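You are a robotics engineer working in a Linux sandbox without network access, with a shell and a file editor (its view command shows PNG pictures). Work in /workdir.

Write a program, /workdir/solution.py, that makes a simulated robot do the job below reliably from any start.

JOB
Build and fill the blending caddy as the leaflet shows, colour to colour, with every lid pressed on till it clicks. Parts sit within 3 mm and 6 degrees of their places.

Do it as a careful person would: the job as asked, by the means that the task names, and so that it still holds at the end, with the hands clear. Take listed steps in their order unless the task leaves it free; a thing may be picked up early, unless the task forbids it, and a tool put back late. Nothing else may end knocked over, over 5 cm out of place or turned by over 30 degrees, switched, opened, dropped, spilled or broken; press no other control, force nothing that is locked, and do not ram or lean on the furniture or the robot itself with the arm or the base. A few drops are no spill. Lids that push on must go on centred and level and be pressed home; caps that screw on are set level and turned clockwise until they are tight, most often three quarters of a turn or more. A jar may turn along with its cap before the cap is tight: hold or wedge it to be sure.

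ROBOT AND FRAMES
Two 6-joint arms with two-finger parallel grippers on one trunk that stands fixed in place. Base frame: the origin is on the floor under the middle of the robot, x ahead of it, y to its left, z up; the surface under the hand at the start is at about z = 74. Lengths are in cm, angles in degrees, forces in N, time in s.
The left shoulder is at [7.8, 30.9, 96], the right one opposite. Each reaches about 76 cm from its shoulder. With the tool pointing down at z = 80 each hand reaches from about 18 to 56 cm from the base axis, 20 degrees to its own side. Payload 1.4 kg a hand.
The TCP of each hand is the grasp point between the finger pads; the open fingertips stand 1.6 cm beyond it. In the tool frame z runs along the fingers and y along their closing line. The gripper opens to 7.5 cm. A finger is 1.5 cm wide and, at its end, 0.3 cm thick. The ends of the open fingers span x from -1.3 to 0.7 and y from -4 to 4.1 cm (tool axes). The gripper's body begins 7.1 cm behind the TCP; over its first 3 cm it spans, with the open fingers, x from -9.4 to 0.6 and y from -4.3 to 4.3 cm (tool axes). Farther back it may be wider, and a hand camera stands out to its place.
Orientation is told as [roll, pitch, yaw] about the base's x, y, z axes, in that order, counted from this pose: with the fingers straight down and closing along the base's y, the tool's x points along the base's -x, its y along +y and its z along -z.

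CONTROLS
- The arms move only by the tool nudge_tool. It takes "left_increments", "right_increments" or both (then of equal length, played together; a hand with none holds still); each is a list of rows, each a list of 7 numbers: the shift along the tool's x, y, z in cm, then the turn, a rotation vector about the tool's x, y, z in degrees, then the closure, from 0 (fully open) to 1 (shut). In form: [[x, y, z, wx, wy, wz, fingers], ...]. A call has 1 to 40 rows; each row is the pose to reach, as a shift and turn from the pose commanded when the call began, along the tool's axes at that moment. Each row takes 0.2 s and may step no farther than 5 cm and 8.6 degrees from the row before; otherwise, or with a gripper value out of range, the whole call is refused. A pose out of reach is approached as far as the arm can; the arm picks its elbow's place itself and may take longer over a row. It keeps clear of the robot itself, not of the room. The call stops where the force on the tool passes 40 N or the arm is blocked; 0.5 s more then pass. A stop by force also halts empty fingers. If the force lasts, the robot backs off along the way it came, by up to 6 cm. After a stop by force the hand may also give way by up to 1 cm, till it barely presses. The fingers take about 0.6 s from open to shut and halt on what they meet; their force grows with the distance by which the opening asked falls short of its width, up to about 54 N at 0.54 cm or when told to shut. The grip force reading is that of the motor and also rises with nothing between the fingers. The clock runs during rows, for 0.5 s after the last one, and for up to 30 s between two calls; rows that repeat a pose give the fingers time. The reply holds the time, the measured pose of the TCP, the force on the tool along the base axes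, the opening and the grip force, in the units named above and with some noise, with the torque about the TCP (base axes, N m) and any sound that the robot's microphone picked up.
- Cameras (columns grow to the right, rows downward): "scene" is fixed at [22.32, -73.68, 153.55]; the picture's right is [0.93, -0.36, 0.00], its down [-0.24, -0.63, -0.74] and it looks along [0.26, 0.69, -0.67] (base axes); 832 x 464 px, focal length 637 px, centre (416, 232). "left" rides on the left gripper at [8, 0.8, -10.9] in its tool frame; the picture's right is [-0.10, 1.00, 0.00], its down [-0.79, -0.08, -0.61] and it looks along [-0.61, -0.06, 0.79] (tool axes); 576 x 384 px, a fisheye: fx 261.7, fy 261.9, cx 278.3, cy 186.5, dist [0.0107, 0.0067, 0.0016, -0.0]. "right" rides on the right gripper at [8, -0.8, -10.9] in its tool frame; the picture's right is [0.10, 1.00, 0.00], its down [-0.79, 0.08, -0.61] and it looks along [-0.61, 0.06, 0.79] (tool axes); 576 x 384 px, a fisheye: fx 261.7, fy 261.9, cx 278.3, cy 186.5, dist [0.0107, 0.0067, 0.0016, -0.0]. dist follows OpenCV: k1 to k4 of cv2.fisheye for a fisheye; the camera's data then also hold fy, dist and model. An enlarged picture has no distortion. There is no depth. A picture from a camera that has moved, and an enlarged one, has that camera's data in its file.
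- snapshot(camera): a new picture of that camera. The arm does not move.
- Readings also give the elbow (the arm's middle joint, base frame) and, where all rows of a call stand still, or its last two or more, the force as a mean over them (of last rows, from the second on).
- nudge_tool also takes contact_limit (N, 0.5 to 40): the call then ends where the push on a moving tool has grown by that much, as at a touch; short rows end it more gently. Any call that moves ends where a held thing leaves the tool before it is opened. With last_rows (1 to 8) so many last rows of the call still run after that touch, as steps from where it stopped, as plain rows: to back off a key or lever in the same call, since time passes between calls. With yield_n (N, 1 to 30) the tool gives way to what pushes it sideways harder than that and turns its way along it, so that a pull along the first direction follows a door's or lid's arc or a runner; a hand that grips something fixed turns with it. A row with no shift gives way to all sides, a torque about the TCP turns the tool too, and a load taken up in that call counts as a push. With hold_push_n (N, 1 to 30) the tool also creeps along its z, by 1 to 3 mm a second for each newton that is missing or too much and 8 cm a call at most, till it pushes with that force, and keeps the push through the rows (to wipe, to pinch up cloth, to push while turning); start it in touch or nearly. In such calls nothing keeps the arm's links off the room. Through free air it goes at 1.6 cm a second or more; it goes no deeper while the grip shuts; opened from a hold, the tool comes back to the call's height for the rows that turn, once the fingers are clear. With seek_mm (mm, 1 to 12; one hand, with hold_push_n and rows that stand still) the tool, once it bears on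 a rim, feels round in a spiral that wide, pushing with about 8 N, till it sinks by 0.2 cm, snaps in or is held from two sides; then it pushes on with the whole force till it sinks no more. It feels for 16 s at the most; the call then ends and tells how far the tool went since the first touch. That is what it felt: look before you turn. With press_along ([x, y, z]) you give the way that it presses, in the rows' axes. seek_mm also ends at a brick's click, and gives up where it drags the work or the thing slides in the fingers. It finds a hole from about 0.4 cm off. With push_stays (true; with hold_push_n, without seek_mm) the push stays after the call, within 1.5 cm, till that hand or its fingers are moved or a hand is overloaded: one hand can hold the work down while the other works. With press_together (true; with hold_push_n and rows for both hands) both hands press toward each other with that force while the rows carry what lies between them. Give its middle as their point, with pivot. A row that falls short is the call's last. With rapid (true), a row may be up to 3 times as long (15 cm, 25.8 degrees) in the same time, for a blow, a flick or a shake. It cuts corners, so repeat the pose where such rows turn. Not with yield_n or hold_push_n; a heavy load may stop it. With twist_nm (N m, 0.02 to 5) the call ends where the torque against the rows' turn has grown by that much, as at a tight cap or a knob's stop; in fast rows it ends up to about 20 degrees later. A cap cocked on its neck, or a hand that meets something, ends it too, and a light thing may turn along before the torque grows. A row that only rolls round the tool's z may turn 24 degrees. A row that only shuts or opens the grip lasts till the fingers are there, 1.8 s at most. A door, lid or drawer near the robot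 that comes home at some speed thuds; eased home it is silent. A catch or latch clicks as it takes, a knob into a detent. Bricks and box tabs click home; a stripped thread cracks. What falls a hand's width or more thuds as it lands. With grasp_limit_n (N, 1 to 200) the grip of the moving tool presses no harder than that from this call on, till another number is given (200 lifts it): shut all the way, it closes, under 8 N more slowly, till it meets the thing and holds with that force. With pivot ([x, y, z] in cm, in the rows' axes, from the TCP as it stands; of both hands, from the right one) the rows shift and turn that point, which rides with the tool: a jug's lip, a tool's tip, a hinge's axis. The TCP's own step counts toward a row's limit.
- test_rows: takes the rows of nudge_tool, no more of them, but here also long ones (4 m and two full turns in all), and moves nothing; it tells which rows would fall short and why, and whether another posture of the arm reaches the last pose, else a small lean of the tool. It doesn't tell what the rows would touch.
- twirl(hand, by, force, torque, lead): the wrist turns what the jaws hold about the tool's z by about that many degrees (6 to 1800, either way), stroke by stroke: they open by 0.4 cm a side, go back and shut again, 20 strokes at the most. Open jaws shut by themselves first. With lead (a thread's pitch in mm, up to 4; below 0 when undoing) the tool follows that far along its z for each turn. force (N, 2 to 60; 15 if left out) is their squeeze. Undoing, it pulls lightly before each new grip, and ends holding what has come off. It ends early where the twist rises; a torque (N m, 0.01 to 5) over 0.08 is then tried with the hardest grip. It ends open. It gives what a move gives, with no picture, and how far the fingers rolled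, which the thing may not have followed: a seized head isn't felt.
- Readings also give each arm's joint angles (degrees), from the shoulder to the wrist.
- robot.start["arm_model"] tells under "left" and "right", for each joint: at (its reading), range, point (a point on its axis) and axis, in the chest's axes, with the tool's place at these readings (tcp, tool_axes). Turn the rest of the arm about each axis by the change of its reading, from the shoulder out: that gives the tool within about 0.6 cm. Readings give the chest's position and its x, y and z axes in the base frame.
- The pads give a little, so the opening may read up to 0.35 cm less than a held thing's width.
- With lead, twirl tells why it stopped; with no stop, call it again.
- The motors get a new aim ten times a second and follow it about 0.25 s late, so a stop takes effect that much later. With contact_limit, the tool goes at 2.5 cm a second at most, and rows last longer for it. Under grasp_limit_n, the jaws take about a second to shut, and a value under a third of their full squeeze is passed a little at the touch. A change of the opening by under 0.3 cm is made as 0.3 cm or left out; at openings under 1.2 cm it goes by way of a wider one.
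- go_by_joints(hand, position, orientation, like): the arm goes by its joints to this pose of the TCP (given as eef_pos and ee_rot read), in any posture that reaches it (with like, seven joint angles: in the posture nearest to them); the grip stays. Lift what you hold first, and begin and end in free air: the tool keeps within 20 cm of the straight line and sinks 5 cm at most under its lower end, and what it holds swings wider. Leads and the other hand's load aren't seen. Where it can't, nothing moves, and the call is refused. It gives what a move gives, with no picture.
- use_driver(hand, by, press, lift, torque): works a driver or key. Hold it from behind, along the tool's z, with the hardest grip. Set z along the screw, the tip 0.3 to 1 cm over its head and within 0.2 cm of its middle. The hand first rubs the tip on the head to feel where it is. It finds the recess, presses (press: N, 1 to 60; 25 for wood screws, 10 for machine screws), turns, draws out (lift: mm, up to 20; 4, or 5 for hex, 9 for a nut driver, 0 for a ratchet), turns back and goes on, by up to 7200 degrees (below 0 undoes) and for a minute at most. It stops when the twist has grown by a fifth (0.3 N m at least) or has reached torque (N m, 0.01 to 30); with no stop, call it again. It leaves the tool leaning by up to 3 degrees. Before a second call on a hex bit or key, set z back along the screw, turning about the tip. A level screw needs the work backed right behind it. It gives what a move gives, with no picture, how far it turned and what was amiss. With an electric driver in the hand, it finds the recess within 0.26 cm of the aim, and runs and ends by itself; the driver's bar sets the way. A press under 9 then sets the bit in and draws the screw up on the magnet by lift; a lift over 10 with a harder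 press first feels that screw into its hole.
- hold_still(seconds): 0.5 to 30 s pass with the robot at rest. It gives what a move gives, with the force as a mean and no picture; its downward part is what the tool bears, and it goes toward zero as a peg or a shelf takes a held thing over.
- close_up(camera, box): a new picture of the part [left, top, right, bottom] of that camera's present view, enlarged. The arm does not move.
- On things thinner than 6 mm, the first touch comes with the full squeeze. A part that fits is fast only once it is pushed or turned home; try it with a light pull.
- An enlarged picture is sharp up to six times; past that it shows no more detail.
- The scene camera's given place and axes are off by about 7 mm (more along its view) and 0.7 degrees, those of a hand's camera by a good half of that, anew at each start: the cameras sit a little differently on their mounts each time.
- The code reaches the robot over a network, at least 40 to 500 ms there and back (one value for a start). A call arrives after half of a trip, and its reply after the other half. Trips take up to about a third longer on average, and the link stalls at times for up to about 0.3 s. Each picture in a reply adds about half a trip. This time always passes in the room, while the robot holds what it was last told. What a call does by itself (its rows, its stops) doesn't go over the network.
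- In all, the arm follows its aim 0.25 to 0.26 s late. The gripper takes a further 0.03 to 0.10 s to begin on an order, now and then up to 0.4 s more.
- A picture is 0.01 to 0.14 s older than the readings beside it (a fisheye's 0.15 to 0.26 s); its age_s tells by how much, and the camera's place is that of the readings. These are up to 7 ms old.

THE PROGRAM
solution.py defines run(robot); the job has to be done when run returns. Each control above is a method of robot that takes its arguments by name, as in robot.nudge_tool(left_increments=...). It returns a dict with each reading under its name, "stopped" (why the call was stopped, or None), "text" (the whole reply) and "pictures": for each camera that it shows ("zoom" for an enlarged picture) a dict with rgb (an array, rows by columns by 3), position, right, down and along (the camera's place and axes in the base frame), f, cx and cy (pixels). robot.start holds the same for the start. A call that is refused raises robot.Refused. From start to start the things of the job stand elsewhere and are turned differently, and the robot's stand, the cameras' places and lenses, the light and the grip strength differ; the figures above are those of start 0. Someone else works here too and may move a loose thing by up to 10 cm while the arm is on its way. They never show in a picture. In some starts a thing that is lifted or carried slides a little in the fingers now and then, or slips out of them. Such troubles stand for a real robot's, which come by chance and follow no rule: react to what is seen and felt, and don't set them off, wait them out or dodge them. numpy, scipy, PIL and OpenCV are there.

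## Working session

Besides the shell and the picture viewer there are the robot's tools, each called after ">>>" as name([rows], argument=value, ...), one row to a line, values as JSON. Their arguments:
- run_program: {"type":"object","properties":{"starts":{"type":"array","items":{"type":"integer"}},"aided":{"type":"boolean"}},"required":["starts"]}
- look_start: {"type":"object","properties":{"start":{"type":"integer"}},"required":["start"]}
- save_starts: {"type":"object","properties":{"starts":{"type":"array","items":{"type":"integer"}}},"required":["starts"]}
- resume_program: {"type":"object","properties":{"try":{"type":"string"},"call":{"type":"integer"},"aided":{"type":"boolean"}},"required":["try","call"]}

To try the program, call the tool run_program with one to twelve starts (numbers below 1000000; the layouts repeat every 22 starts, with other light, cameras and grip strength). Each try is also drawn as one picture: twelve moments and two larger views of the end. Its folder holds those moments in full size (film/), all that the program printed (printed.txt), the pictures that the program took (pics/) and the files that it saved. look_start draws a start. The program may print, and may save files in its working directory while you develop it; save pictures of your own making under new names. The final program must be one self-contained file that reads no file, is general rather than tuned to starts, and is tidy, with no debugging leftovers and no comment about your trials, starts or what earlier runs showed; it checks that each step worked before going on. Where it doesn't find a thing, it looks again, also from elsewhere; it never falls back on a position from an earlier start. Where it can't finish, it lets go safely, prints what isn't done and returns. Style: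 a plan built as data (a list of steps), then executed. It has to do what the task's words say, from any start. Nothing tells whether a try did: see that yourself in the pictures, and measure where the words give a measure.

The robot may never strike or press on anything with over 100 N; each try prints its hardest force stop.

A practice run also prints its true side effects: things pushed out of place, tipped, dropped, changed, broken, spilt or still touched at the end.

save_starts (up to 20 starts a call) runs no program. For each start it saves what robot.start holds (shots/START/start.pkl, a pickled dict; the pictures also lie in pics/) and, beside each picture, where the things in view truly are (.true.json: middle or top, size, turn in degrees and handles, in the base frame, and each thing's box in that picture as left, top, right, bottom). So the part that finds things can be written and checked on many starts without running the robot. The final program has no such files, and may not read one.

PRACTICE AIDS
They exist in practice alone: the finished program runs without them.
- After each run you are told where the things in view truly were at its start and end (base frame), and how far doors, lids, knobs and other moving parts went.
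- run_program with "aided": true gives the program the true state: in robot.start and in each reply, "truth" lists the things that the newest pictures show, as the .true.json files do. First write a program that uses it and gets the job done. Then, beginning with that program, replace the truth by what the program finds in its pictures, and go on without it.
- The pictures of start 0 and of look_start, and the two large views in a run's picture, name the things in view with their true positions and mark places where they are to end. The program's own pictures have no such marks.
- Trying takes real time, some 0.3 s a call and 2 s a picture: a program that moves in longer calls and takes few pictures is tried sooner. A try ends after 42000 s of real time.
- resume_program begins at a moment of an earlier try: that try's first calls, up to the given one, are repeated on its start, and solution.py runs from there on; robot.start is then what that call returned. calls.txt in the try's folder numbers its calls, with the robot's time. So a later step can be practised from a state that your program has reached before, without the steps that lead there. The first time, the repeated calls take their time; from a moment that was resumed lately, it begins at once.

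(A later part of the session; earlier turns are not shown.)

```bash
cd /workdir; cat src/00_head.py src/10_geometry.py src/20_shapes.py src/30_vision.py
```

```text
"""Builds and fills the blending caddy.

Every part is located by fitting its outline to enlarged hand-camera pictures,
carried to its place, lined up with it by eye and then eased home.
Lengths are in cm, angles in radians unless they pass through rad() or deg().
"""
import functools
import itertools
import math
from dataclasses import dataclass, field

import cv2
import numpy as np
from scipy.optimize import least_squares
from scipy.spatial import ConvexHull
from scipy.spatial.transform import Rotation

rad, deg, norm = np.radians, np.degrees, np.linalg.norm
X, Y, Z = np.eye(3)
TABLE = 74.0
COLOURS = ("pink", "orange", "yellow", "teal", "purple")


class Trouble(Exception):
    """A step did not go as it should."""


# ---------------------------------------------------------------- geometry

def rot(vector):
    return cv2.Rodrigues(np.asarray(vector, float))[0]


def rotvec(R):
    return Rotation.from_matrix(R).as_rotvec()


def pose(R=None, p=(0, 0, 0)):
    T = np.eye(4)
    T[:3, 3] = p
    if R is not None:
        T[:3, :3] = R
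    return T


def shift(p):
    return pose(None, p)


def flat(x, y, z, yaw):
    return pose(rot(Z * yaw), (x, y, z))


def inv(T):
    return pose(T[:3, :3].T, -T[:3, :3].T @ T[:3, 3])


def apply(T, points):
    return np.asarray(points, float) @ T[:3, :3].T + T[:3, 3]


def unit(v):
    return v / np.maximum(norm(v, axis=-1, keepdims=True), 1e-12)


def wrap(angle):
    return (angle + math.pi) % (2 * math.pi) - math.pi


def yaw_of(T):
    return math.atan2(T[1, 0] - T[0, 1], T[0, 0] + T[1, 1])


def tilt_of(T):
    return math.acos(np.clip(T[2, 2], -1, 1))


def moved(T, step):
    """T shifted by step[:3] and turned about its own origin by step[3:], in outer axes."""
    return pose(rot(step[3:]) @ T[:3, :3], T[:3, 3] + step[:3])


def between(A, B):
    """The step that moved() needs to take A to B."""
    return np.r_[B[:3, 3] - A[:3, 3], rotvec(B[:3, :3] @ A[:3, :3].T)]


def turned(T, turn, about):
    R = rot(turn)
    return pose(R, about - R @ about) @ T


def spread(across, height, tilt, yaw):
    """Standard deviations of a pose; the two angles are given in degrees."""
    return np.array([across, across, height, rad(tilt), rad(tilt), rad(yaw)])


def hull(points):
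    """A convex solid as rows (normal, offset) with normal . x + offset <= 0 inside."""
    return np.unique(np.round(ConvexHull(points).equations, 6), axis=0)


def corners(size, centre=(0, 0, 0)):
    return np.array(list(itertools.product((-0.5, 0.5), repeat=3))) * size + centre


def skin(vertices, spacing):
    """Points on the edges between the vertices of a small convex body."""
    points = [vertices]
    for a, b in itertools.combinations(vertices, 2):
        points.append(np.linspace(a, b, int(norm(b - a) / spacing) + 2)[1:-1])
    return np.vstack(points)


def placed(solids, T):
    return [np.c_[s[:, :3] @ T[:3, :3].T, s[:, 3] - s[:, :3] @ T[:3, :3].T @ T[:3, 3]] for s in solids]


def outside(points, solid):
    """How far each point lies outside the solid (below zero: inside)."""
    return (solid[:, :3] @ points.T + solid[:, 3:]).max(0)


def clearance(points, solids):
    return min((float(outside(points, solid).min()) for solid in solids), default=99.0)


def hidden(eye, points, solids, grow):
    """Which points lie behind one of the solids, each grown by a margin."""
    rays = points - eye
    end = 1 - max(0.05, 3 * grow) / norm(rays, axis=1)
    result = np.zeros(len(points), bool)
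    for solid in solids:
        slope = rays @ solid[:, :3].T
        slope[np.abs(slope) < 1e-9] = 1e-9
        t = (grow - solid[:, :3] @ eye - solid[:, 3]) / slope
        enter = np.maximum(np.where(slope < 0, t, -1e9).max(1), 0)
        leave = np.where(slope > 0, t, 1e9).min(1)
        result |= (enter < leave) & (enter < end)
    return result


# ---------------------------------------------------------------- shapes

STUFFS = COLOURS + ("wood", "mat", "dark", "light", "any")
CORNER, PAINT, ROUND = range(3)


class Shape:
    """A rigid thing as edge samples to find in pictures and convex solids that hide and block."""

    def __init__(self, spacing=0.2):
        self.spacing = spacing
        self.rows = []
        self.solids = []
        self.vertices = []
        self.tints = []

    def add(self, point, along, a, b, kind, stuff, radius=0.0, weight=1.0):
        """CORNER: faces a and b meet. PAINT: the stuff on face a ends towards b. ROUND: a flank."""
        self.rows.append([*point, *along, *a, *b, kind, STUFFS.index(stuff), radius, weight])

    def line(self, start, end, *rest, **options):
        start, end = np.asarray(start, float), np.asarray(end, float)
        count = max(2, int(norm(end - start) / self.spacing + 0.3))
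        for t in (np.arange(count) + 1) / (count + 1):
            self.add(start + t * (end - start), unit(end - start), *rest, **options)

    def solid(self, points):
        self.solids.append(hull(points))
        self.vertices.append(np.asarray(points, float))

    def sides(self, centre, size):
        """(start, end, outward) of the four sides of a level rectangle."""
        for out, along in ((X, Y), (-X, Y), (Y, X), (-Y, X)):
            half = np.r_[size[:2], 0] / 2
            middle = np.asarray(centre, float) + out * half
            yield middle - along * half, middle + along * half, out

    def patch(self, centre, size, stuff, face=Z, weight=1.0):
        for start, end, out in self.sides(centre, size):
            self.line(start, end, face, out, PAINT, stuff, weight=weight)

    def seam(self, centre, size, stuff, weight=1.0):
        """The line where the walls of a block end on what lies under it."""
        for start, end, out in self.sides(centre, size):
            self.line(start, end, out, -Z, PAINT, stuff, weight=weight)

    def block(self, centre, size, stuff, radius=0.0, foot=True, weight=1.0):
        centre, core = np.asarray(centre, float), np.asarray(size, float) - 2 * radius
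        options = dict(radius=radius, weight=weight)
        for face in (Z, -Z) if foot else (Z,):
            for start, end, out in self.sides(centre + face * core / 2, core):
                self.line(start, end, face, out, CORNER, stuff, **options)
        for a, b in itertools.product((X, -X), (Y, -Y)):
            post = centre + (a + b) * core / 2
            self.line(post - Z * core / 2, post + Z * core / 2, a, b, CORNER, stuff, **options)
        self.solid(corners(core + 1.0 * radius, centre))

    def around(self, centre, radius):
        """(point, tangent, outward) round a level circle."""
        count = 4 * int(1.6 * radius / self.spacing + 1.3)
        for angle in np.arange(count) * 2 * math.pi / count:
            out = np.array([math.cos(angle), math.sin(angle), 0])
            yield centre + radius * out, np.cross(Z, out), out

    def disc(self, centre, radius, stuff, face=Z, sign=1):
        for point, along, out in self.around(np.asarray(centre, float), radius):
            self.add(point, along, face, sign * out, PAINT, stuff)

    def flank(self, low, high, stuff):
        """Both outlines of an upright cone between two (height, radius) pairs."""
        count = max(2, int((high[0] - low[0]) / self.spacing + 0.3))
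        slope = (high[1] - low[1]) / (high[0] - low[0])
        for t in (np.arange(count) + 0.5) / count:
            height, radius = np.add(low, t * np.subtract(high, low))
            for along in (Z, -Z):
                self.add(Z * height, along, Z * slope, Z, ROUND, stuff, radius=radius)

    def drum(self, low, high, radius, stuff):
        for height, face in ((low, -Z), (high, Z)):
            for point, along, out in self.around(Z * height, radius):
                self.add(point, along, face, out, CORNER, stuff)
        self.flank((low, radius), (high, radius), stuff)
        self.column(low, high, radius)

    def column(self, low, high, radius):
        ring = [rot(Z * k * math.pi / 8) @ X * radius for k in range(16)]
        self.solid([p + Z * height for p in ring for height in (low, high)])

    def done(self, stuff=None):
        """The stuff, if any, is that of the first solid, by which the thing is searched for."""
        self.tints += [(stuff, self.vertices[0])] if stuff else []
        self.rows = np.array(self.rows).reshape(-1, 16)
        self.points = np.vstack([skin(v, 1.0) if len(v) == 8 else v for v in self.vertices] or [self.rows[:, :3]])
        return self

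    def outline(self, eye):
        """The edges as seen from eye: point, tangent, outward, stuff, weight, crease, facing."""
        P, D, A, B = (self.rows[:, k:k + 3] for k in (0, 3, 6, 9))
        kind, stuff, radius, weight = self.rows[:, 12:].T
        sight = unit(eye - P)
        a, b = (A * sight).sum(1), (B * sight).sum(1)
        side = unit(np.cross(D, sight))
        corner, paint, curved = kind == CORNER, kind == PAINT, kind == ROUND
        crease = corner & (a > 0) & (b > 0)
        side *= np.where(corner & ((side * (A + B)).sum(1) < 0), -1, 1)[:, None]
        out = np.where(paint[:, None], B, side)
        bulge = np.where(crease[:, None], unit(A + B), side)
        # The outline of a cone lies a little round its flank when it is seen aslant.
        lean = np.where(curved, np.clip(a / np.maximum(np.sqrt(1 - np.minimum(b * b, 1)), 1e-3), -2, 2), 0)
        toward = unit(sight - b[:, None] * B)
        bulge = bulge * np.sqrt(np.maximum(1 - lean ** 2, 0))[:, None] + toward * lean[:, None]
        D = np.where(curved[:, None], unit(Z + A[:, 2:] * bulge), D)
        facing = np.select([paint, curved], [a > 0.15, np.abs(lean) < 0.8], np.maximum(a, b) > 0)
        facing &= ~(crease & ((np.minimum(a, b) < 0.2) | (radius > 0)))
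        weight = weight * np.where(crease, 0.3, 1)
        return P + radius[:, None] * bulge, D, out, stuff.astype(int), weight, crease, facing


# ---------------------------------------------------------------- pictures

# Hue in degrees, its tolerance, and the range of saturation of each coloured stuff.
TINTS = {"pink": (334, 16, 0.36, 1.1), "orange": (24, 9, 0.68, 1.1), "yellow": (49, 9, 0.66, 1.1),
         "teal": (182, 16, 0.50, 1.1), "purple": (268, 20, 0.36, 1.1), "wood": (33, 11, 0.28, 0.74),
         "mat": (158, 28, 0.10, 0.46)}


def likeness(hsv, stuff, pale=1.0):
    """From 0 to 1: how much these colours look like the stuff, paled by glare or not."""
    hue, tolerance, least, most = TINTS[stuff]
    least *= pale
    off = np.abs((hsv[..., 0] - hue + 180) % 360 - 180)
    return (np.clip(2 - off / tolerance, 0, 1) * np.clip((hsv[..., 1] - least) / 0.1 + 0.7, 0, 1)
            * np.clip((most - hsv[..., 1]) / 0.1 + 0.7, 0, 1) * np.clip(hsv[..., 2] / 0.04 - 1, 0, 1))


def camera_pose(picture):
    u, _, v = np.linalg.svd(np.array([picture["right"], picture["down"], picture["along"]], float).T)
    return pose(u @ v, picture["position"])


def white_of(rgb):
    """The colour of the bare table in a picture that shows much of it."""
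    pixels = cv2.blur(rgb.astype(np.float32) / 255, (5, 5))[::4, ::4].reshape(-1, 3)
    white = np.ones(3)
    for limit in (0.3, 0.12, 0.08):
        even = pixels / white
        plain = pixels[np.ptp(even, axis=1) < limit * even.max(1)]
        if len(plain) < 50:
            break
        light = plain.mean(1)
        white = np.median(plain[light >= np.percentile(light, 65)], axis=0)
    return white


class View:
    """An undistorted picture, with the pose of its camera and the solids that ride with the camera."""

    def __init__(self, picture, white):
        self.T, self.eye, self.covers = camera_pose(picture), np.array(picture["position"]), []
        self.f, self.centre = picture["f"], np.array([picture["cx"], picture["cy"]]) - 0.5
        image = picture["rgb"].astype(np.float32) * (0.7 / 255 / white).astype(np.float32)
        self.image = cv2.GaussianBlur(image, (0, 0), 0.8)
        self.size, self.masks = np.array(image.shape[1::-1]), {}

    def project(self, points):
        p = (np.asarray(points, float) - self.eye) @ self.T[:3, :3]
        return p[..., :2] / np.maximum(p[..., 2:], 1e-2) * self.f + self.centre

    def on_level(self, pixels, height):
        pixels = np.asarray(pixels, float)
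        rays = np.concatenate([(pixels - self.centre) / self.f, np.ones_like(pixels[..., :1])], -1)
        rays = rays @ self.T[:3, :3].T
        return self.eye + rays * (height - self.eye[2]) / np.minimum(rays[..., 2:], -1e-3)

    def sample(self, pixels):
        pixels = np.clip(pixels, -9, 9999).astype(np.float32)
        return cv2.remap(self.image, pixels[..., 0], pixels[..., 1], cv2.INTER_LINEAR,
                         borderMode=cv2.BORDER_REPLICATE)

    def colours(self, points):
        return cv2.cvtColor(self.sample(self.project(points)[None]), cv2.COLOR_RGB2HSV)[0]

    def shows(self, points, solids=(), margin=4):
        """Which points are in the picture and not behind the hand or one of the solids."""
        points = np.atleast_2d(points)
        pixels = self.project(points)
        seen = ((pixels > margin) & (pixels < self.size - margin)).all(1)
        index = np.flatnonzero(seen)
        seen[index] = ~hidden(self.eye, points[index], [*self.covers, *solids], 0.04)
        return seen

    def mask(self, stuff):
        """For each pixel, how much it looks like the stuff."""
        if stuff not in self.masks:
            hsv = cv2.cvtColor(cv2.GaussianBlur(self.image, (0, 0), 0.8), cv2.COLOR_RGB2HSV)
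            self.masks[stuff] = np.pad(likeness(hsv, stuff)[1:-1, 1:-1], 1).astype(np.float32)
        return self.masks[stuff]

    def lookup(self, mask, points):
        u, v = np.moveaxis(np.clip(self.project(points) + 0.5, 0, self.size - 1).astype(int), -1, 0)
        return mask[v, u]


@dataclass
class Fit:
    """A fitted pose, the share of its visible edges that were found, and their number."""
    T: np.ndarray
    share: float = 0.0
    count: float = 0.0
    information: np.ndarray = field(default_factory=lambda: np.zeros((6, 6)))

    def good(self, share=0.6, count=25):
        return self.share >= share and self.count >= count


def edge_table(view, pixels, normals, stuffs, creases, reach):
    """Along each normal: where the edges are and how much each looks like the one expected."""
    steps = np.arange(-reach - 3, reach + 4)
    line = pixels[:, None] + steps[None, :, None] * normals[:, None]
    across = normals[:, None, ::-1] * (2, -2)
    profile = (view.sample(line - across) + view.sample(line) + view.sample(line + across)) / 3
    slope = norm(profile[:, 4:-2] - profile[:, 2:-4], axis=2)
    before = norm(profile[:, 3:-3] - profile[:, 1:-5], axis=2)
    after = norm(profile[:, 5:-1] - profile[:, 3:-3], axis=2)
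    peak = (slope > before) & (slope >= after)
    place = steps[3:-3] + np.where(peak, 0.5 * (before - after) / np.minimum(before - 2 * slope + after, -1e-9), 0)
    strength = np.clip((slope / (profile[:, 3:-3].mean(2) + 0.15) - 0.035) / 0.12, 0, 1) * peak
    hsv = cv2.cvtColor(cv2.blur(profile, (3, 1)), cv2.COLOR_RGB2HSV)
    for index in np.unique(stuffs):
        rows, stuff = stuffs == index, STUFFS[index]
        inner, outer = hsv[rows, :-6], hsv[rows, 6:]
        if stuff in TINTS:
            inner, outer = likeness(inner, stuff, 0.6), likeness(outer, stuff, 0.6)
            strength[rows] *= np.where(creases[rows, None], inner * outer, inner * (1 - 0.5 * outer))
        elif stuff == "dark":
            strength[rows] *= inner[..., 2] < outer[..., 2]
        elif stuff == "light":
            strength[rows] *= (inner[..., 1] < outer[..., 1] - 0.12)
    return place, strength


def visible_edges(view, shape, T, solids):
    eye = apply(inv(T), view.eye)
    P, D, out, stuffs, weights, creases, seen = shape.outline(eye)
    index = np.flatnonzero(seen)
    index = index[~hidden(eye, P[index], shape.solids, -0.01)]
    index = index[view.shows(apply(T, P[index]), solids)]
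    points = apply(T, P[index])
    pixels = view.project(points)
    tangents = unit(view.project(points + 0.01 * D[index] @ T[:3, :3].T) - pixels)
    normals = tangents[:, ::-1] * (1, -1)
    outward = view.project(points + 0.01 * out[index] @ T[:3, :3].T) - pixels
    normals *= np.where((normals * outward).sum(1) < 0, -1, 1)[:, None]
    return index, points, pixels, normals, stuffs[index], weights[index], creases[index]


def edge_jacobian(view, points, normals, origin):
    """How far each edge moves along its normal, in pixels, per step of the pose."""
    p = (points - view.eye) @ view.T[:3, :3]
    g = np.c_[normals, -(normals * p[:, :2]).sum(1) / p[:, 2]] * view.f / p[:, 2:] @ view.T[:3, :3].T
    return np.c_[g, np.cross(points - origin, g)]


def best_step(J, weights, strength, centre, sigma, blur):
    """The step of the pose that puts most edges on edges, by a narrowing random search."""
    reach = strength.shape[1] // 2
    table = np.zeros_like(strength, np.float32)
    for offset in range(-int(2 * blur), int(2 * blur) + 1):
        np.maximum(table, np.roll(strength, offset, 1) * math.exp(-0.5 * (offset / blur) ** 2), out=table)
    table[:, [0, -1]] = 0
    table *= weights[:, None]
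    rows, random = np.arange(len(J)), np.random.default_rng(len(J))
    steps = random.normal(size=(1500, 6)) * sigma * np.linspace(0, 1.2, 1500)[:, None]
    for _ in range(5):
        score = table[rows, np.clip(np.rint(steps @ J.T).astype(int) + reach, 0, 2 * reach)].sum(1)
        score = score / weights.sum() - 0.003 * (((steps - centre) / sigma) ** 2).sum(1)
        best = steps[np.argsort(-score)[:24]]
        parents = best[np.minimum(random.integers(24, size=300), random.integers(24, size=300))]
        mixed = best[random.integers(24, size=300)] - best[random.integers(24, size=300)]
        steps = np.vstack([best, parents + 0.5 * mixed + 0.06 * sigma * random.normal(size=(300, 6))])
    return best[0]


def fit(view, shape, guess, sigma, solids=(), search=True):
    """The pose near the guess at which the shape's edges lie on those of the picture."""
    T, result, scale = guess, Fit(guess), None
    for stage in range(0 if search else 2, 5):
        index, points, pixels, normals, stuffs, weights, creases = visible_edges(view, shape, T, solids)
        if len(index) < 10:
            return Fit(guess)
        J = edge_jacobian(view, points, normals, T[:3, 3])
        centre = between(T, guess)
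        wander = np.median(norm(J * sigma, axis=1))
        reach = int(np.clip(wander * (3, 1.2, 0, 0, 0)[stage], (8, 8, 7, 4, 4)[stage], 90))
        place, strength = edge_table(view, pixels, normals, stuffs, creases, reach)
        step, rows = np.zeros(6), np.arange(len(J))
        scale = (np.clip(wander / 5, 1.5, 5), np.clip(wander / 10, 1.2, 3), 1.5, 0.8, 0.6)[stage]
        if stage < 2:
            few = slice(None, None, 1 + len(J) // 220)
            step = best_step(J[few], weights[few], strength[few], centre, sigma * (1, 0.4)[stage], scale)
        for _ in range(5):
            miss = place - (J @ step)[:, None]
            pick = (strength * np.exp(-miss ** 2 / (8 * scale ** 2))).argmax(1)
            miss, found = miss[rows, pick], strength[rows, pick]
            trust = weights * found / (1 + (miss / scale) ** 2) ** 2 / (2 * scale) ** 2
            information = (J * trust[:, None]).T @ J
            step = step + np.linalg.solve(information + np.diag(sigma ** -2.0),
                                          J.T @ (trust * miss) + (centre - step) / sigma ** 2)
        T = moved(T, step)
        hits = weights * np.minimum(2.5 * found, 1) * (np.abs(miss) < max(1.3, view.f / 600))
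        result = Fit(T, hits.sum() / weights.sum(), hits.sum(), information)
        result.debug = (index, pixels + normals * place[rows, pick][:, None], normals, trust, hits / weights)
    return result


def marks_of(shape, rest):
    """For each tint of a resting shape: points that should show it, and points beside it that should not."""
    random, marks = np.random.default_rng(0), []
    for stuff, vertices in shape.tints:
        vertices = apply(rest, vertices)
        points = random.uniform(vertices.min(0) - (1, 1, 0), vertices.max(0) + (1, 1, 0), (1500, 3))
        rim = cv2.convexHull(vertices[:, :2].astype(np.float32))
        away = np.array([-cv2.pointPolygonTest(rim, (x, y), True) for x, y, _ in points])
        count = 40 // len(shape.tints)
        inner = points[(away < -0.1) & (outside(points, hull(vertices)) < 0)]
        marks.append((stuff, inner[:count], points[(away > 0.3) & (away < 0.9)][:count]))
    return marks


def candidates(view, shape, rest, yaws, area, count=4):
    """The likeliest poses of a shape that lies as in rest, within the area (two corners)."""
    marks = marks_of(shape, rest)
    anchor = marks[0][1].mean(0)
    cells = np.stack(np.meshgrid(*[np.arange(a, b, 0.45) for a, b in zip(*area)], anchor[2]), -1).reshape(-1, 3)
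    cells = cells[view.lookup(cv2.dilate(view.mask(marks[0][0]), np.ones((5, 5))), cells) > 0.6]
    scores = np.zeros((len(cells), len(yaws)))
    for (k, yaw), (stuff, inner, outer) in itertools.product(enumerate(yaws), marks):
        for points, sign in ((inner, 1), (outer, -1)):
            shown = view.lookup(view.mask(stuff), cells[:, None] + (points - anchor) @ rot(Z * yaw).T)
            scores[:, k] += sign * shown.mean(1) / len(marks)
    found = []
    while len(found) < count and scores.size and scores.max() > 0.25:
        cell, k = np.unravel_index(scores.argmax(), scores.shape)
        found.append(pose(rot(Z * yaws[k]), cells[cell]) @ shift(-anchor) @ rest)
        scores[norm(cells - cells[cell], axis=1) < 2.2] = 0
    return found
```

```bash
cd /workdir; cat src/40_chain.py src/45_hand.py src/50_arm.py src/55_parts.py
```

```text
# ---------------------------------------------------------------- kinematics

# Joints: azimuth, shoulder, elbow, wrist pitch, wrist yaw, roll.
SHOULDER, UPPER_ARM, FOREARM, CRANK, WRIST = 2.0, 26.4, 25.225, rad(13.76), 7.4
WRIST_TO_TCP = np.array([4.4, 0, 16.63])
LOWEST, HIGHEST = rad([-140, -88, 2, -88, -88, -118]), rad([140, 118, 175, 88, 88, 118])
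DOWN = np.diag([-1.0, 1.0, -1.0])


def chain(root, q):
    """The tool's pose, and a point on and the direction of each joint's axis."""
    out = np.array([math.cos(q[0]), math.sin(q[0]), 0])
    across = np.array([-out[1], out[0], 0])
    pitch = q[1] + q[2] + q[3]
    points = [root, root + SHOULDER * out]
    for length, angle in ((UPPER_ARM, q[1]), (FOREARM, q[1] + q[2] - CRANK), (WRIST, pitch)):
        points.append(points[-1] + length * (math.sin(angle) * out + math.cos(angle) * Z))
    wrist = rot(Z * q[0]) @ rot(Y * pitch)
    R = wrist @ rot(X * q[4]) @ rot(Z * q[5])
    axes = [Z, across, across, across, wrist[:, 0], R[:, 2]]
    return pose(R, points[-1] + R @ WRIST_TO_TCP), np.array(points + points[-1:]), np.array(axes)


def jacobian(root, q):
    T, points, axes = chain(root, q)
    return np.vstack([np.cross(axes, T[:3, 3] - points).T, axes.T])


def solve(root, T):
    """The joints for a pose of the tool; out of reach, the elbow comes out straight."""
    x, y, z = T[:3, 3] - T[:3, :3] @ WRIST_TO_TCP - root
    azimuth = math.atan2(y, x)
    M = rot(-Z * azimuth) @ T[:3, :3]
    pitch = math.atan2(M[0, 2], M[2, 2]) % (2 * math.pi)
    r, z = math.hypot(x, y) - SHOULDER - WRIST * math.sin(pitch), z - WRIST * math.cos(pitch)
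    bend = math.acos(max(-1, min(1, (r * r + z * z - UPPER_ARM ** 2 - FOREARM ** 2) / (2 * UPPER_ARM * FOREARM))))
    shoulder = math.atan2(r, z) - math.atan2(FOREARM * math.sin(bend), UPPER_ARM + FOREARM * math.cos(bend))
    return np.array([azimuth, shoulder, bend + CRANK, pitch - shoulder - bend - CRANK,
                     -math.asin(max(-1, min(1, M[1, 2]))), math.atan2(M[1, 0], M[1, 1])])


def slack(q):
    """How far the joints stay from their stops, and the elbow from being straight."""
    return min((q - LOWEST).min(), (HIGHEST - q).min(), (q[2] - CRANK) / 4)


# ---------------------------------------------------------------- the hand

OPEN = 7.5
# Cuts through a finger: z, back x, front x, thickness.
FINGER = ((1.6, -0.55, 0.65, 0.25), (-1.2, -3.1, 0.65, 0.72), (-3.4, -5.0, 0.65, 1.6), (-5.3, -9.4, 0.65, 2.35),
          (-6.9, -9.4, 0.65, 2.35))
TRUNK = corners((30, 70, 30), (0, 0, 69.5))


@functools.lru_cache(256)
def hand_at(gap):
    """The hand in the tool's frame: solids that block its camera's view, and points on its surface."""
    cuts = [np.array([(x, gap / 2 + y, z) for x in (back, front) for y in (0, thick)])
            for z, back, front, thick in FINGER]
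    pieces = [np.vstack(pair) * (1, side, 1) for pair in zip(cuts, cuts[1:]) for side in (1, -1)]
    pieces += [corners((10.2, 8.8, 3), (-4.4, 0, -7.9)), corners((7.6, 5.8, 12), (-5.4, 0, -15))]
    camera = [corners((3.2, 4.6, 3.2), (8.5, 0, -11.8)), corners((8, 1, 1), (3, 0, -12))]
    points = [skin(piece, 0.7 if k < 2 else 2.5) for k, piece in enumerate(pieces + camera)]
    return [hull(piece) for piece in pieces], np.unique(np.vstack(points).round(2), axis=0)


def fingers_shape(gap):
    """The outline of the fingers as the hand's own camera sees it."""
    shape, face = Shape(0.15), unit(X - Z)
    edges = (((0.70, 2.06, -4.5), (0.66, 0.80, -1.4), Y), ((0.62, 0.70, -0.8), (0.65, 0.27, 1.45), Y),
             ((-0.52, -0.025, 1.4), (-3.75, 0.12, -2.5), -Y), ((0.6, 0.02, 1.44), (0.6, 0.18, 1.44), Z))
    for mirror in np.array([(1, 1, 1), (1, -1, 1)]):
        for start, end, out in edges:
            shape.line((start + Y * gap / 2) * mirror, (end + Y * gap / 2) * mirror, face, out * mirror,
                       PAINT, "dark", weight=4 if out is Z else 1)
    return shape.done()


# ---------------------------------------------------------------- the arms

REST = rad([35, 0, 100, 70, 0, 0])
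STIFFNESS = np.array([400, 400, 450, 27, 27, 27])  # N m per radian


class Arm:
    """One arm with its camera. Poses are true ones: the readings corrected by what the camera has seen."""

    def __init__(self, robot, side):
        self.robot, self.side = robot, side
        self.sign = 1 if side == "left" else -1
        self.root = np.add(robot.start["arm_model"][side]["point"][0], robot.start["chest position"])
        self.root[2] += robot.start["arm_model"][side]["point"][1][2] - robot.start["arm_model"][side]["point"][0][2]
        self.lens = robot.start["pictures"][side]
        self.offsets, self.mount, self.white = np.zeros(6), np.eye(4), None
        self.closure, self.squeeze, self.heard = 0.0, 200, ""
        self.read(robot.start)
        self.camera = inv(self.as_read) @ camera_pose(self.lens)
        self.aim = self.q.copy()

    def read(self, reply):
        self.reply = reply
        angles = reply[self.side + "_ee_rot"]
        self.as_read = pose(Rotation.from_euler("xyz", angles, degrees=True).as_matrix() @ DOWN,
                            reply[self.side + "_eef_pos"])
        self.q = solve(self.root, self.as_read)
        self.gap = reply[self.side + "_finger_gap"]
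        self.force = np.array(reply.get(self.side + "_mean force", reply[self.side + "_wrist_force"]))
        self.torque = np.array(reply[self.side + "_wrist_torque"])

    def pose_at(self, q):
        return chain(self.root, q + self.offsets)[0]

    @property
    def T(self):
        return self.pose_at(self.q)

    def joints(self, T):
        return solve(self.root, T) - self.offsets

    def posture(self, q):
        """A posture that is told for the left arm, mirrored for the right one."""
        return q * (self.sign, 1, 1, 1, self.sign, self.sign)

    def play(self, path, **options):
        """Sends joint aims, one for each row."""
        for first in range(0, len(path), 40):
            back = inv(chain(self.root, self.aim)[0])
            steps = [back @ chain(self.root, q)[0] for q in path[first:first + 40]]
            rows = [[*map(float, np.r_[S[:3, 3], deg(rotvec(S[:3, :3])), self.closure])] for S in steps]
            try:
                reply = self.robot.nudge_tool(**{self.side + "_increments": rows}, **options)
            except self.robot.Refused as refusal:
                raise Trouble(f"a move was refused: {refusal}") from None
            self.read(reply)
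            self.heard += reply["text"]
            self.aim = np.array(path[first:first + 40][-1])
            if reply["stopped"] or "out of reach" in reply["text"]:
                self.aim = self.q.copy()
                raise Trouble(reply["stopped"] or "a pose is out of reach")

    def ramp(self, start, end, pace):
        """Rows from one posture to another, eased at both ends; pace is the longest step in cm."""
        poses = [chain(self.root, q)[0] for q in np.linspace(start, end, 9)]
        steps = np.array([between(a, b) for a, b in zip(poses, poses[1:])])
        length = 8 * max(norm(steps[:, :3], axis=1).max() / pace, norm(steps[:, 3:], axis=1).max() / rad(7.5))
        speeds = np.minimum(1, 0.4 * (1 + np.minimum(*[np.arange(int(length) + 3)[::k] for k in (1, -1)])))
        return list(start + np.outer(np.cumsum(speeds) / speeds.sum(), end - start))

    def swing(self, postures, pace=3.5, rest=2):
        path = []
        for q in postures:
            path += self.ramp(path[-1] if path else self.aim, q, pace)
        self.play(path + path[-1:] * rest)

    def look(self, points):
        """An enlarged picture from the hand's camera that holds these points."""
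        rays = unit(apply(inv(self.T @ self.mount @ self.camera), np.atleast_2d(points)))
        pixels = unit(rays[:, :2]) * np.arccos(rays[:, 2:]) * self.lens["f"] + (self.lens["cx"], self.lens["cy"])
        size = np.array(self.lens["rgb"].shape[1::-1])
        low, high = np.clip(pixels.min(0), 0, size), np.clip(pixels.max(0), 0, size)
        half = np.clip((high - low).max() / 2 + 8, 48, 170)
        middle = np.clip((low + high) / 2, half, size - half)
        return self.enlarge(np.r_[middle - half, middle + half])

    def enlarge(self, box):
        reply = self.robot.close_up(camera=self.side, box=[int(round(edge)) for edge in box])
        picture = reply["pictures"]["zoom"]
        if self.white is None:
            self.white = white_of(picture["rgb"])
        view = View(picture, self.white)
        view.q, view.gap, view.held_at = self.q.copy(), self.gap, inv(self.as_read) @ camera_pose(picture)
        return self.place(view)

    def place(self, view):
        """Puts the view's camera where the present calibration says that it was."""
        tool = self.pose_at(view.q)
        view.T = tool @ self.mount @ view.held_at
        view.eye, view.covers = view.T[:3, 3], placed(hand_at(round(view.gap, 1))[0], tool)
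        return view


# ---------------------------------------------------------------- the parts

# The base's origin is the middle of its top; that of every other part is the middle of its foot.
MAT = TABLE + 0.9
PITCH, POCKET_ROW, SLOT_ROW, SLOT_X = 4.2, -2.9, 3.3, 11.2
POCKET_DEPTH, SLOT_DEPTH, CUBE_BODY, SHOULDER_HEIGHT, HANDLE = 0.65, 1.5, 1.4, 7.6, 5.2
COLUMNS = {colour: (k - 2) * PITCH for k, colour in enumerate(COLOURS)}


def base_shape():
    shape = Shape(0.3)
    shape.block((0, 0, -1), (25.2, 13, 2), "any", foot=False, weight=0.3)
    for colour in sorted(COLUMNS, key=lambda colour: abs(COLUMNS[colour])):
        label = (COLUMNS[colour], -5.54, 0.03)
        shape.patch((COLUMNS[colour], POCKET_ROW, 0), (3.43, 3.43), "dark")
        shape.patch(label, (3, 1.2), colour)
        shape.tints.append((colour, corners((3, 1.2, 0.06), label)))
    for x in (-SLOT_X, SLOT_X):
        shape.patch((x, SLOT_ROW, 0), (1.085, 4.485), "dark")
    return shape.done()


def cube_shape(colour):
    shape = Shape(0.14)
    shape.block((0, 0, 0.7), (3.3, 3.3, 1.4), colour, radius=0.16)
    shape.block((0, 0, 1.5), (2.71, 2.71, 0.6), "dark", radius=0.085, foot=False)
    shape.seam((0, 0, 1.4), (2.71, 2.71), "dark")
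    shape.block((0, 0, 1.89), (2.39, 2.39, 0.38), colour, radius=0.06, foot=False)
    shape.seam((0, 0, 1.8), (2.39, 2.39), colour)
    return shape.done(colour)


def lid_shape(colour):
    shape = Shape(0.14)
    shape.block((0, 0, 0.55), (3.3, 3.3, 1.1), colour, radius=0.07)
    shape.disc((0, 0, 1.125), 1.054, "light")
    shape.disc((0, 0, 1.125), 0.742, "light", sign=-1)
    return shape.done(colour)


def upright_shape():
    shape = Shape(0.18)
    shape.block((0, 0, 3.8), (0.98, 4.39, 7.6), "wood")
    shape.block((0, 0, 8.2), (0.98, 1.98, 1.2), "wood", foot=False)
    return shape.done("wood")


def rail_shape():
    shape = Shape(0.25)
    shape.block((0, 0, 0.5), (24.8, 4.19, 1.0), "wood")
    for face, z in ((Z, 1), (-Z, 0)):
        for x in COLUMNS.values():
            shape.disc((x, 0, z), 0.845, "dark", face)
        for x in (-SLOT_X, SLOT_X):
            shape.patch((x, 0, z), (1.15, 2.1), "dark", face)
    return shape.done("wood")


def blender_shape(colour):
    shape = Shape(0.14)
    shape.drum(6.9, 7.5, 1.25, colour)
    shape.drum(HANDLE, 6.9, 1.2, "wood")
    shape.flank((0.8, 0.7), (HANDLE, 0.7), "dark")
    shape.column(0, HANDLE, 0.7)
    return shape.done(colour)
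```

```bash
cd /workdir; cat dev/lib.py dev/f1.py dev/f2.py dev/exp5.py
```

```text
import glob,pickle,sys,json,time
for _f in sorted(glob.glob('/workdir/src/[0-9]*.py')): exec(compile(open(_f).read(),_f,'exec'))
np.set_printoptions(precision=3,suppress=True,linewidth=180)
def draw(view,fits,solids=()):
    im=np.clip(255*(np.maximum(view.image,0)/max(0.5,np.percentile(view.image,99)))**0.75,0,255).astype('u1')[:,:,::-1].copy()
    for shape,f in fits:
        idx,P,px,*_=visible_edges(view,shape,f.T,solids)
        hit=dict(zip(f.debug[0],f.debug[4])) if hasattr(f,'debug') else {}
        for i,p in zip(idx,px): cv2.circle(im,(int(p[0]*8),int(p[1]*8)),8,(0,255,0) if hit.get(i,0)>0.5 else (0,0,255),-1,cv2.LINE_AA,3)
    return im
def sheet(ims,n,name='/workdir/dev/t.png',k=1.0):
    ims=[cv2.resize(i,None,fx=k,fy=k,interpolation=cv2.INTER_AREA) for i in ims]
    h=max(i.shape[0] for i in ims); w=max(i.shape[1] for i in ims); M=np.zeros((h*((len(ims)+n-1)//n),w*n,3),'u1')
    for j,i in enumerate(ims): M[j//n*h:j//n*h+i.shape[0],j%n*w:j%n*w+i.shape[1]]=i
    cv2.imwrite(name,M)
def label(im,t): cv2.putText(im,t,(5,22),0,.7,(0,255,255),2); return im
from lib import *
class Fake:
    def __init__(s,st): s.start=st
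def load(n):
    out,st=pickle.load(open(f'../runs/012_start{n}/log.pkl','rb')); rb=Fake(st); A={h:Arm(rb,h) for h in('left','right')}; V=[]; F=[]
    for h,r,p in out:
        a=A[h]; a.read(r); rb.close_up=lambda camera,box:{'pictures':{'zoom':p}}
        v=a.enlarge([0]*4); v.arm=a; (V if p['f']<400 else F).append(v)
    tr={}
    for c in('scene','left','right'):
        for t in json.load(open(f'../shots/{n}/pics/000_{c}.true.json'))['things']: tr[(t['name'],tuple(t['centre']))]=t
    return A,V,F,list(tr.values())
AREA=((15,-62),(70,62))
if __name__=='__main__':
  for n in map(int,sys.argv[1:]):
    A,V,F,tr=load(n); t0=time.time(); print('start',n,[a.white for a in A.values()])
    for v in F:
        v.T=v.held_at; v.eye=v.T[:3,3]; v.covers=[]; f=fit(v,fingers_shape(v.gap),np.eye(4),spread(.4,.4,.25,.25)); print('  ',v.arm.side,round(f.share,2),apply(f.T,[0,0,1]),deg(rotvec(f.T[:3,:3])))
        if f.good(.7): v.arm.mount=inv(f.T)
    for v in V: v.arm.place(v)
    items=[('caddy base',base_shape(),shift(Z*76),np.arange(0,360,6),3),('tool rail',rail_shape(),shift(Z*75.5),np.arange(0,180,4),3),('wooden upright',upright_shape(),shift(Z*74.9),np.arange(0,180,15),6)]
    for c in COLOURS: items+=[(c+' ink cube',cube_shape(c),shift(Z*74.7),np.arange(0,90,15),3),(c+' lid',lid_shape(c),shift(Z*74.7),np.arange(0,90,15),3),(c+' mini blender',blender_shape(c),shift(Z*76.3),[0],3)]
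    for name,shape,rest,yaws,cnt in items:
        good=[];bad=[]
        for k,v in enumerate(V):
            for T in candidates(v,shape,rest,rad(yaws),AREA,cnt):
                f=fit(v,shape,T,spread(.5,.8,2.5,5)); d=min([norm(f.T[:2,3]-t['centre'][:2]) for t in tr if t['name']==name] or [-1])
                (good if 0<=d<2.5 else bad).append((round(float(f.share),2),int(f.count),k))
        good.sort(reverse=True); bad=sorted([b for b in bad if b[1]>=25],reverse=True)
        print('  ',name,good[:4],'BAD',bad[:2])
    print(time.time()-t0)
from f1 import *
BASE=base_shape()
def calibrate(arms,recs):
    def F(x):
        B=flat(x[12],x[13],76,x[14]); out=[x[:12]/rad(2)]
        for v,seen,W in recs:
            k=arms.index(v.arm)*6
            out.append(W@between(chain(v.arm.root,v.q+x[k:k+6])[0]@v.arm.mount@v.held_at@seen,B))
        return np.concatenate(out)
    B=recs[0][0].T@recs[0][1]; o=least_squares(F,np.r_[np.zeros(12),B[:2,3],yaw_of(B)],loss='soft_l1',f_scale=2)
    for k,a in enumerate(arms): a.offsets=o.x[6*k:6*k+6]
    return o
def prep(n):
    A,V,F,tr=load(n); ms=[]
    for v in F:
        v.T=v.held_at; v.eye=v.T[:3,3]; v.covers=[]; f=fit(v,fingers_shape(v.gap),np.eye(4),spread(.4,.4,.25,.25)); ms.append(np.r_[apply(f.T,[0,0,1])-Z,f.share])
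        if f.good(.7): v.arm.mount=inv(f.T)
    recs=[]
    for v in V:
        v.arm.place(v)
        fs=[fit(v,BASE,T,spread(.8,1.5,3,4)) for T in candidates(v,BASE,shift(Z*76),rad(np.arange(0,360,6)),AREA,2)]
        f=max(fs,key=lambda f:f.count,default=None)
        if f and f.good(.75,150):
            C=np.linalg.inv(f.information+1e-6*np.eye(6))*4+np.diag(spread(.1,.1,.25,.25)**2)
            recs.append((v,inv(v.T)@f.T,np.linalg.cholesky(np.linalg.inv(C)).T))
    o=calibrate(list(A.values()),recs)
    for v in V: v.arm.place(v)
    print('start',n,'views',[V.index(r[0]) for r in recs],'off',deg(o.x[:12]).round(1),'rms',o.fun[12:].std().round(2),'base err',(o.x[12:14]-tr[0]['centre'][:2]).round(2),np.round(deg(wrap(o.x[14]-rad(tr[0]['yaw']))),1))
    return A,V,tr,flat(o.x[12],o.x[13],76,o.x[14]),ms
if __name__=='__main__':
  M=[]
  for n in map(int,sys.argv[1:]):
    A,V,tr,B,ms=prep(n); M+=ms
    items=[('tool rail',rail_shape(),shift(Z*75.5),np.arange(0,180,4),2)]
    for c in COLOURS: items+=[(c+' lid',lid_shape(c),shift(Z*74.7),np.arange(0,90,15),2),(c+' ink cube',cube_shape(c),shift(Z*74.7),np.arange(0,90,15),2),(c+' mini blender',blender_shape(c),shift(Z*76.3),[0],2)]
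    items+=[('wooden upright',upright_shape(),shift(Z*74.9),np.arange(0,180,15),5)]*2
    taken=[]; line=[]
    for name,shape,rest,yaws,cnt in items:
        R=[]
        for k,v in enumerate(V):
            for T in candidates(v,shape,rest,rad(yaws),AREA,cnt):
                if any(norm(T[:2,3]-p)<2 for p in taken): continue
                f=fit(v,shape,T,spread(.4,.5,1.5 if 'lid' not in name and 'cube' not in name else 5,5))
                if f.count>30: R.append((f.share,f,k))
        R.sort(key=lambda r:-r[0])
        if not R: print('   none',name); continue
        f=R[0][1]; taken.append(f.T[:2,3]); d=min([norm(f.T[:2,3]-t['centre'][:2]) for t in tr if t['name']==name] or [-1])
        other=[r[0] for r in R if norm(r[1].T[:2,3]-f.T[:2,3])>3 and not('upright' in name and any(norm(r[1].T[:2,3]-t['centre'][:2])<3 for t in tr if t['name']==name))]
        line.append(f"{name[0]}{name.split()[-1][0]} {f.share:.2f}/{max(other,default=0):.2f}"+(f' ERR {d:.1f}' if d>1.2 else ''))
    print('   ',' | '.join(line))
  M=np.array(M); print(M.mean(0),M.std(0),M[:,3].min(),np.std(M[::2]-M[1::2],0))
import pickle
def run(robot):
    A=[Arm(robot,h) for h in('left','right')]; out=[]
    for a in A: a.swing([a.posture(REST)])
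    for a in A:
        for k,q in enumerate(([25,8,84,85,0,0],[10,28,65,75,0,0],[-16,28,65,75,0,0],[-42,28,65,75,0,0],[-32,10,84,83,0,0])):
            a.swing([a.posture(rad(q))],rest=3)
            for box in ([[110,0,446,260]]+([[180,90,376,286]] if k in(2,3) else [])):
                r=robot.close_up(camera=a.side,box=box); out.append((a.side,{k:v for k,v in a.reply.items() if k!='pictures'},r['pictures']['zoom']))
        a.swing([a.posture(REST)])
    pickle.dump((out,robot.start),open('log.pkl','wb'))
```

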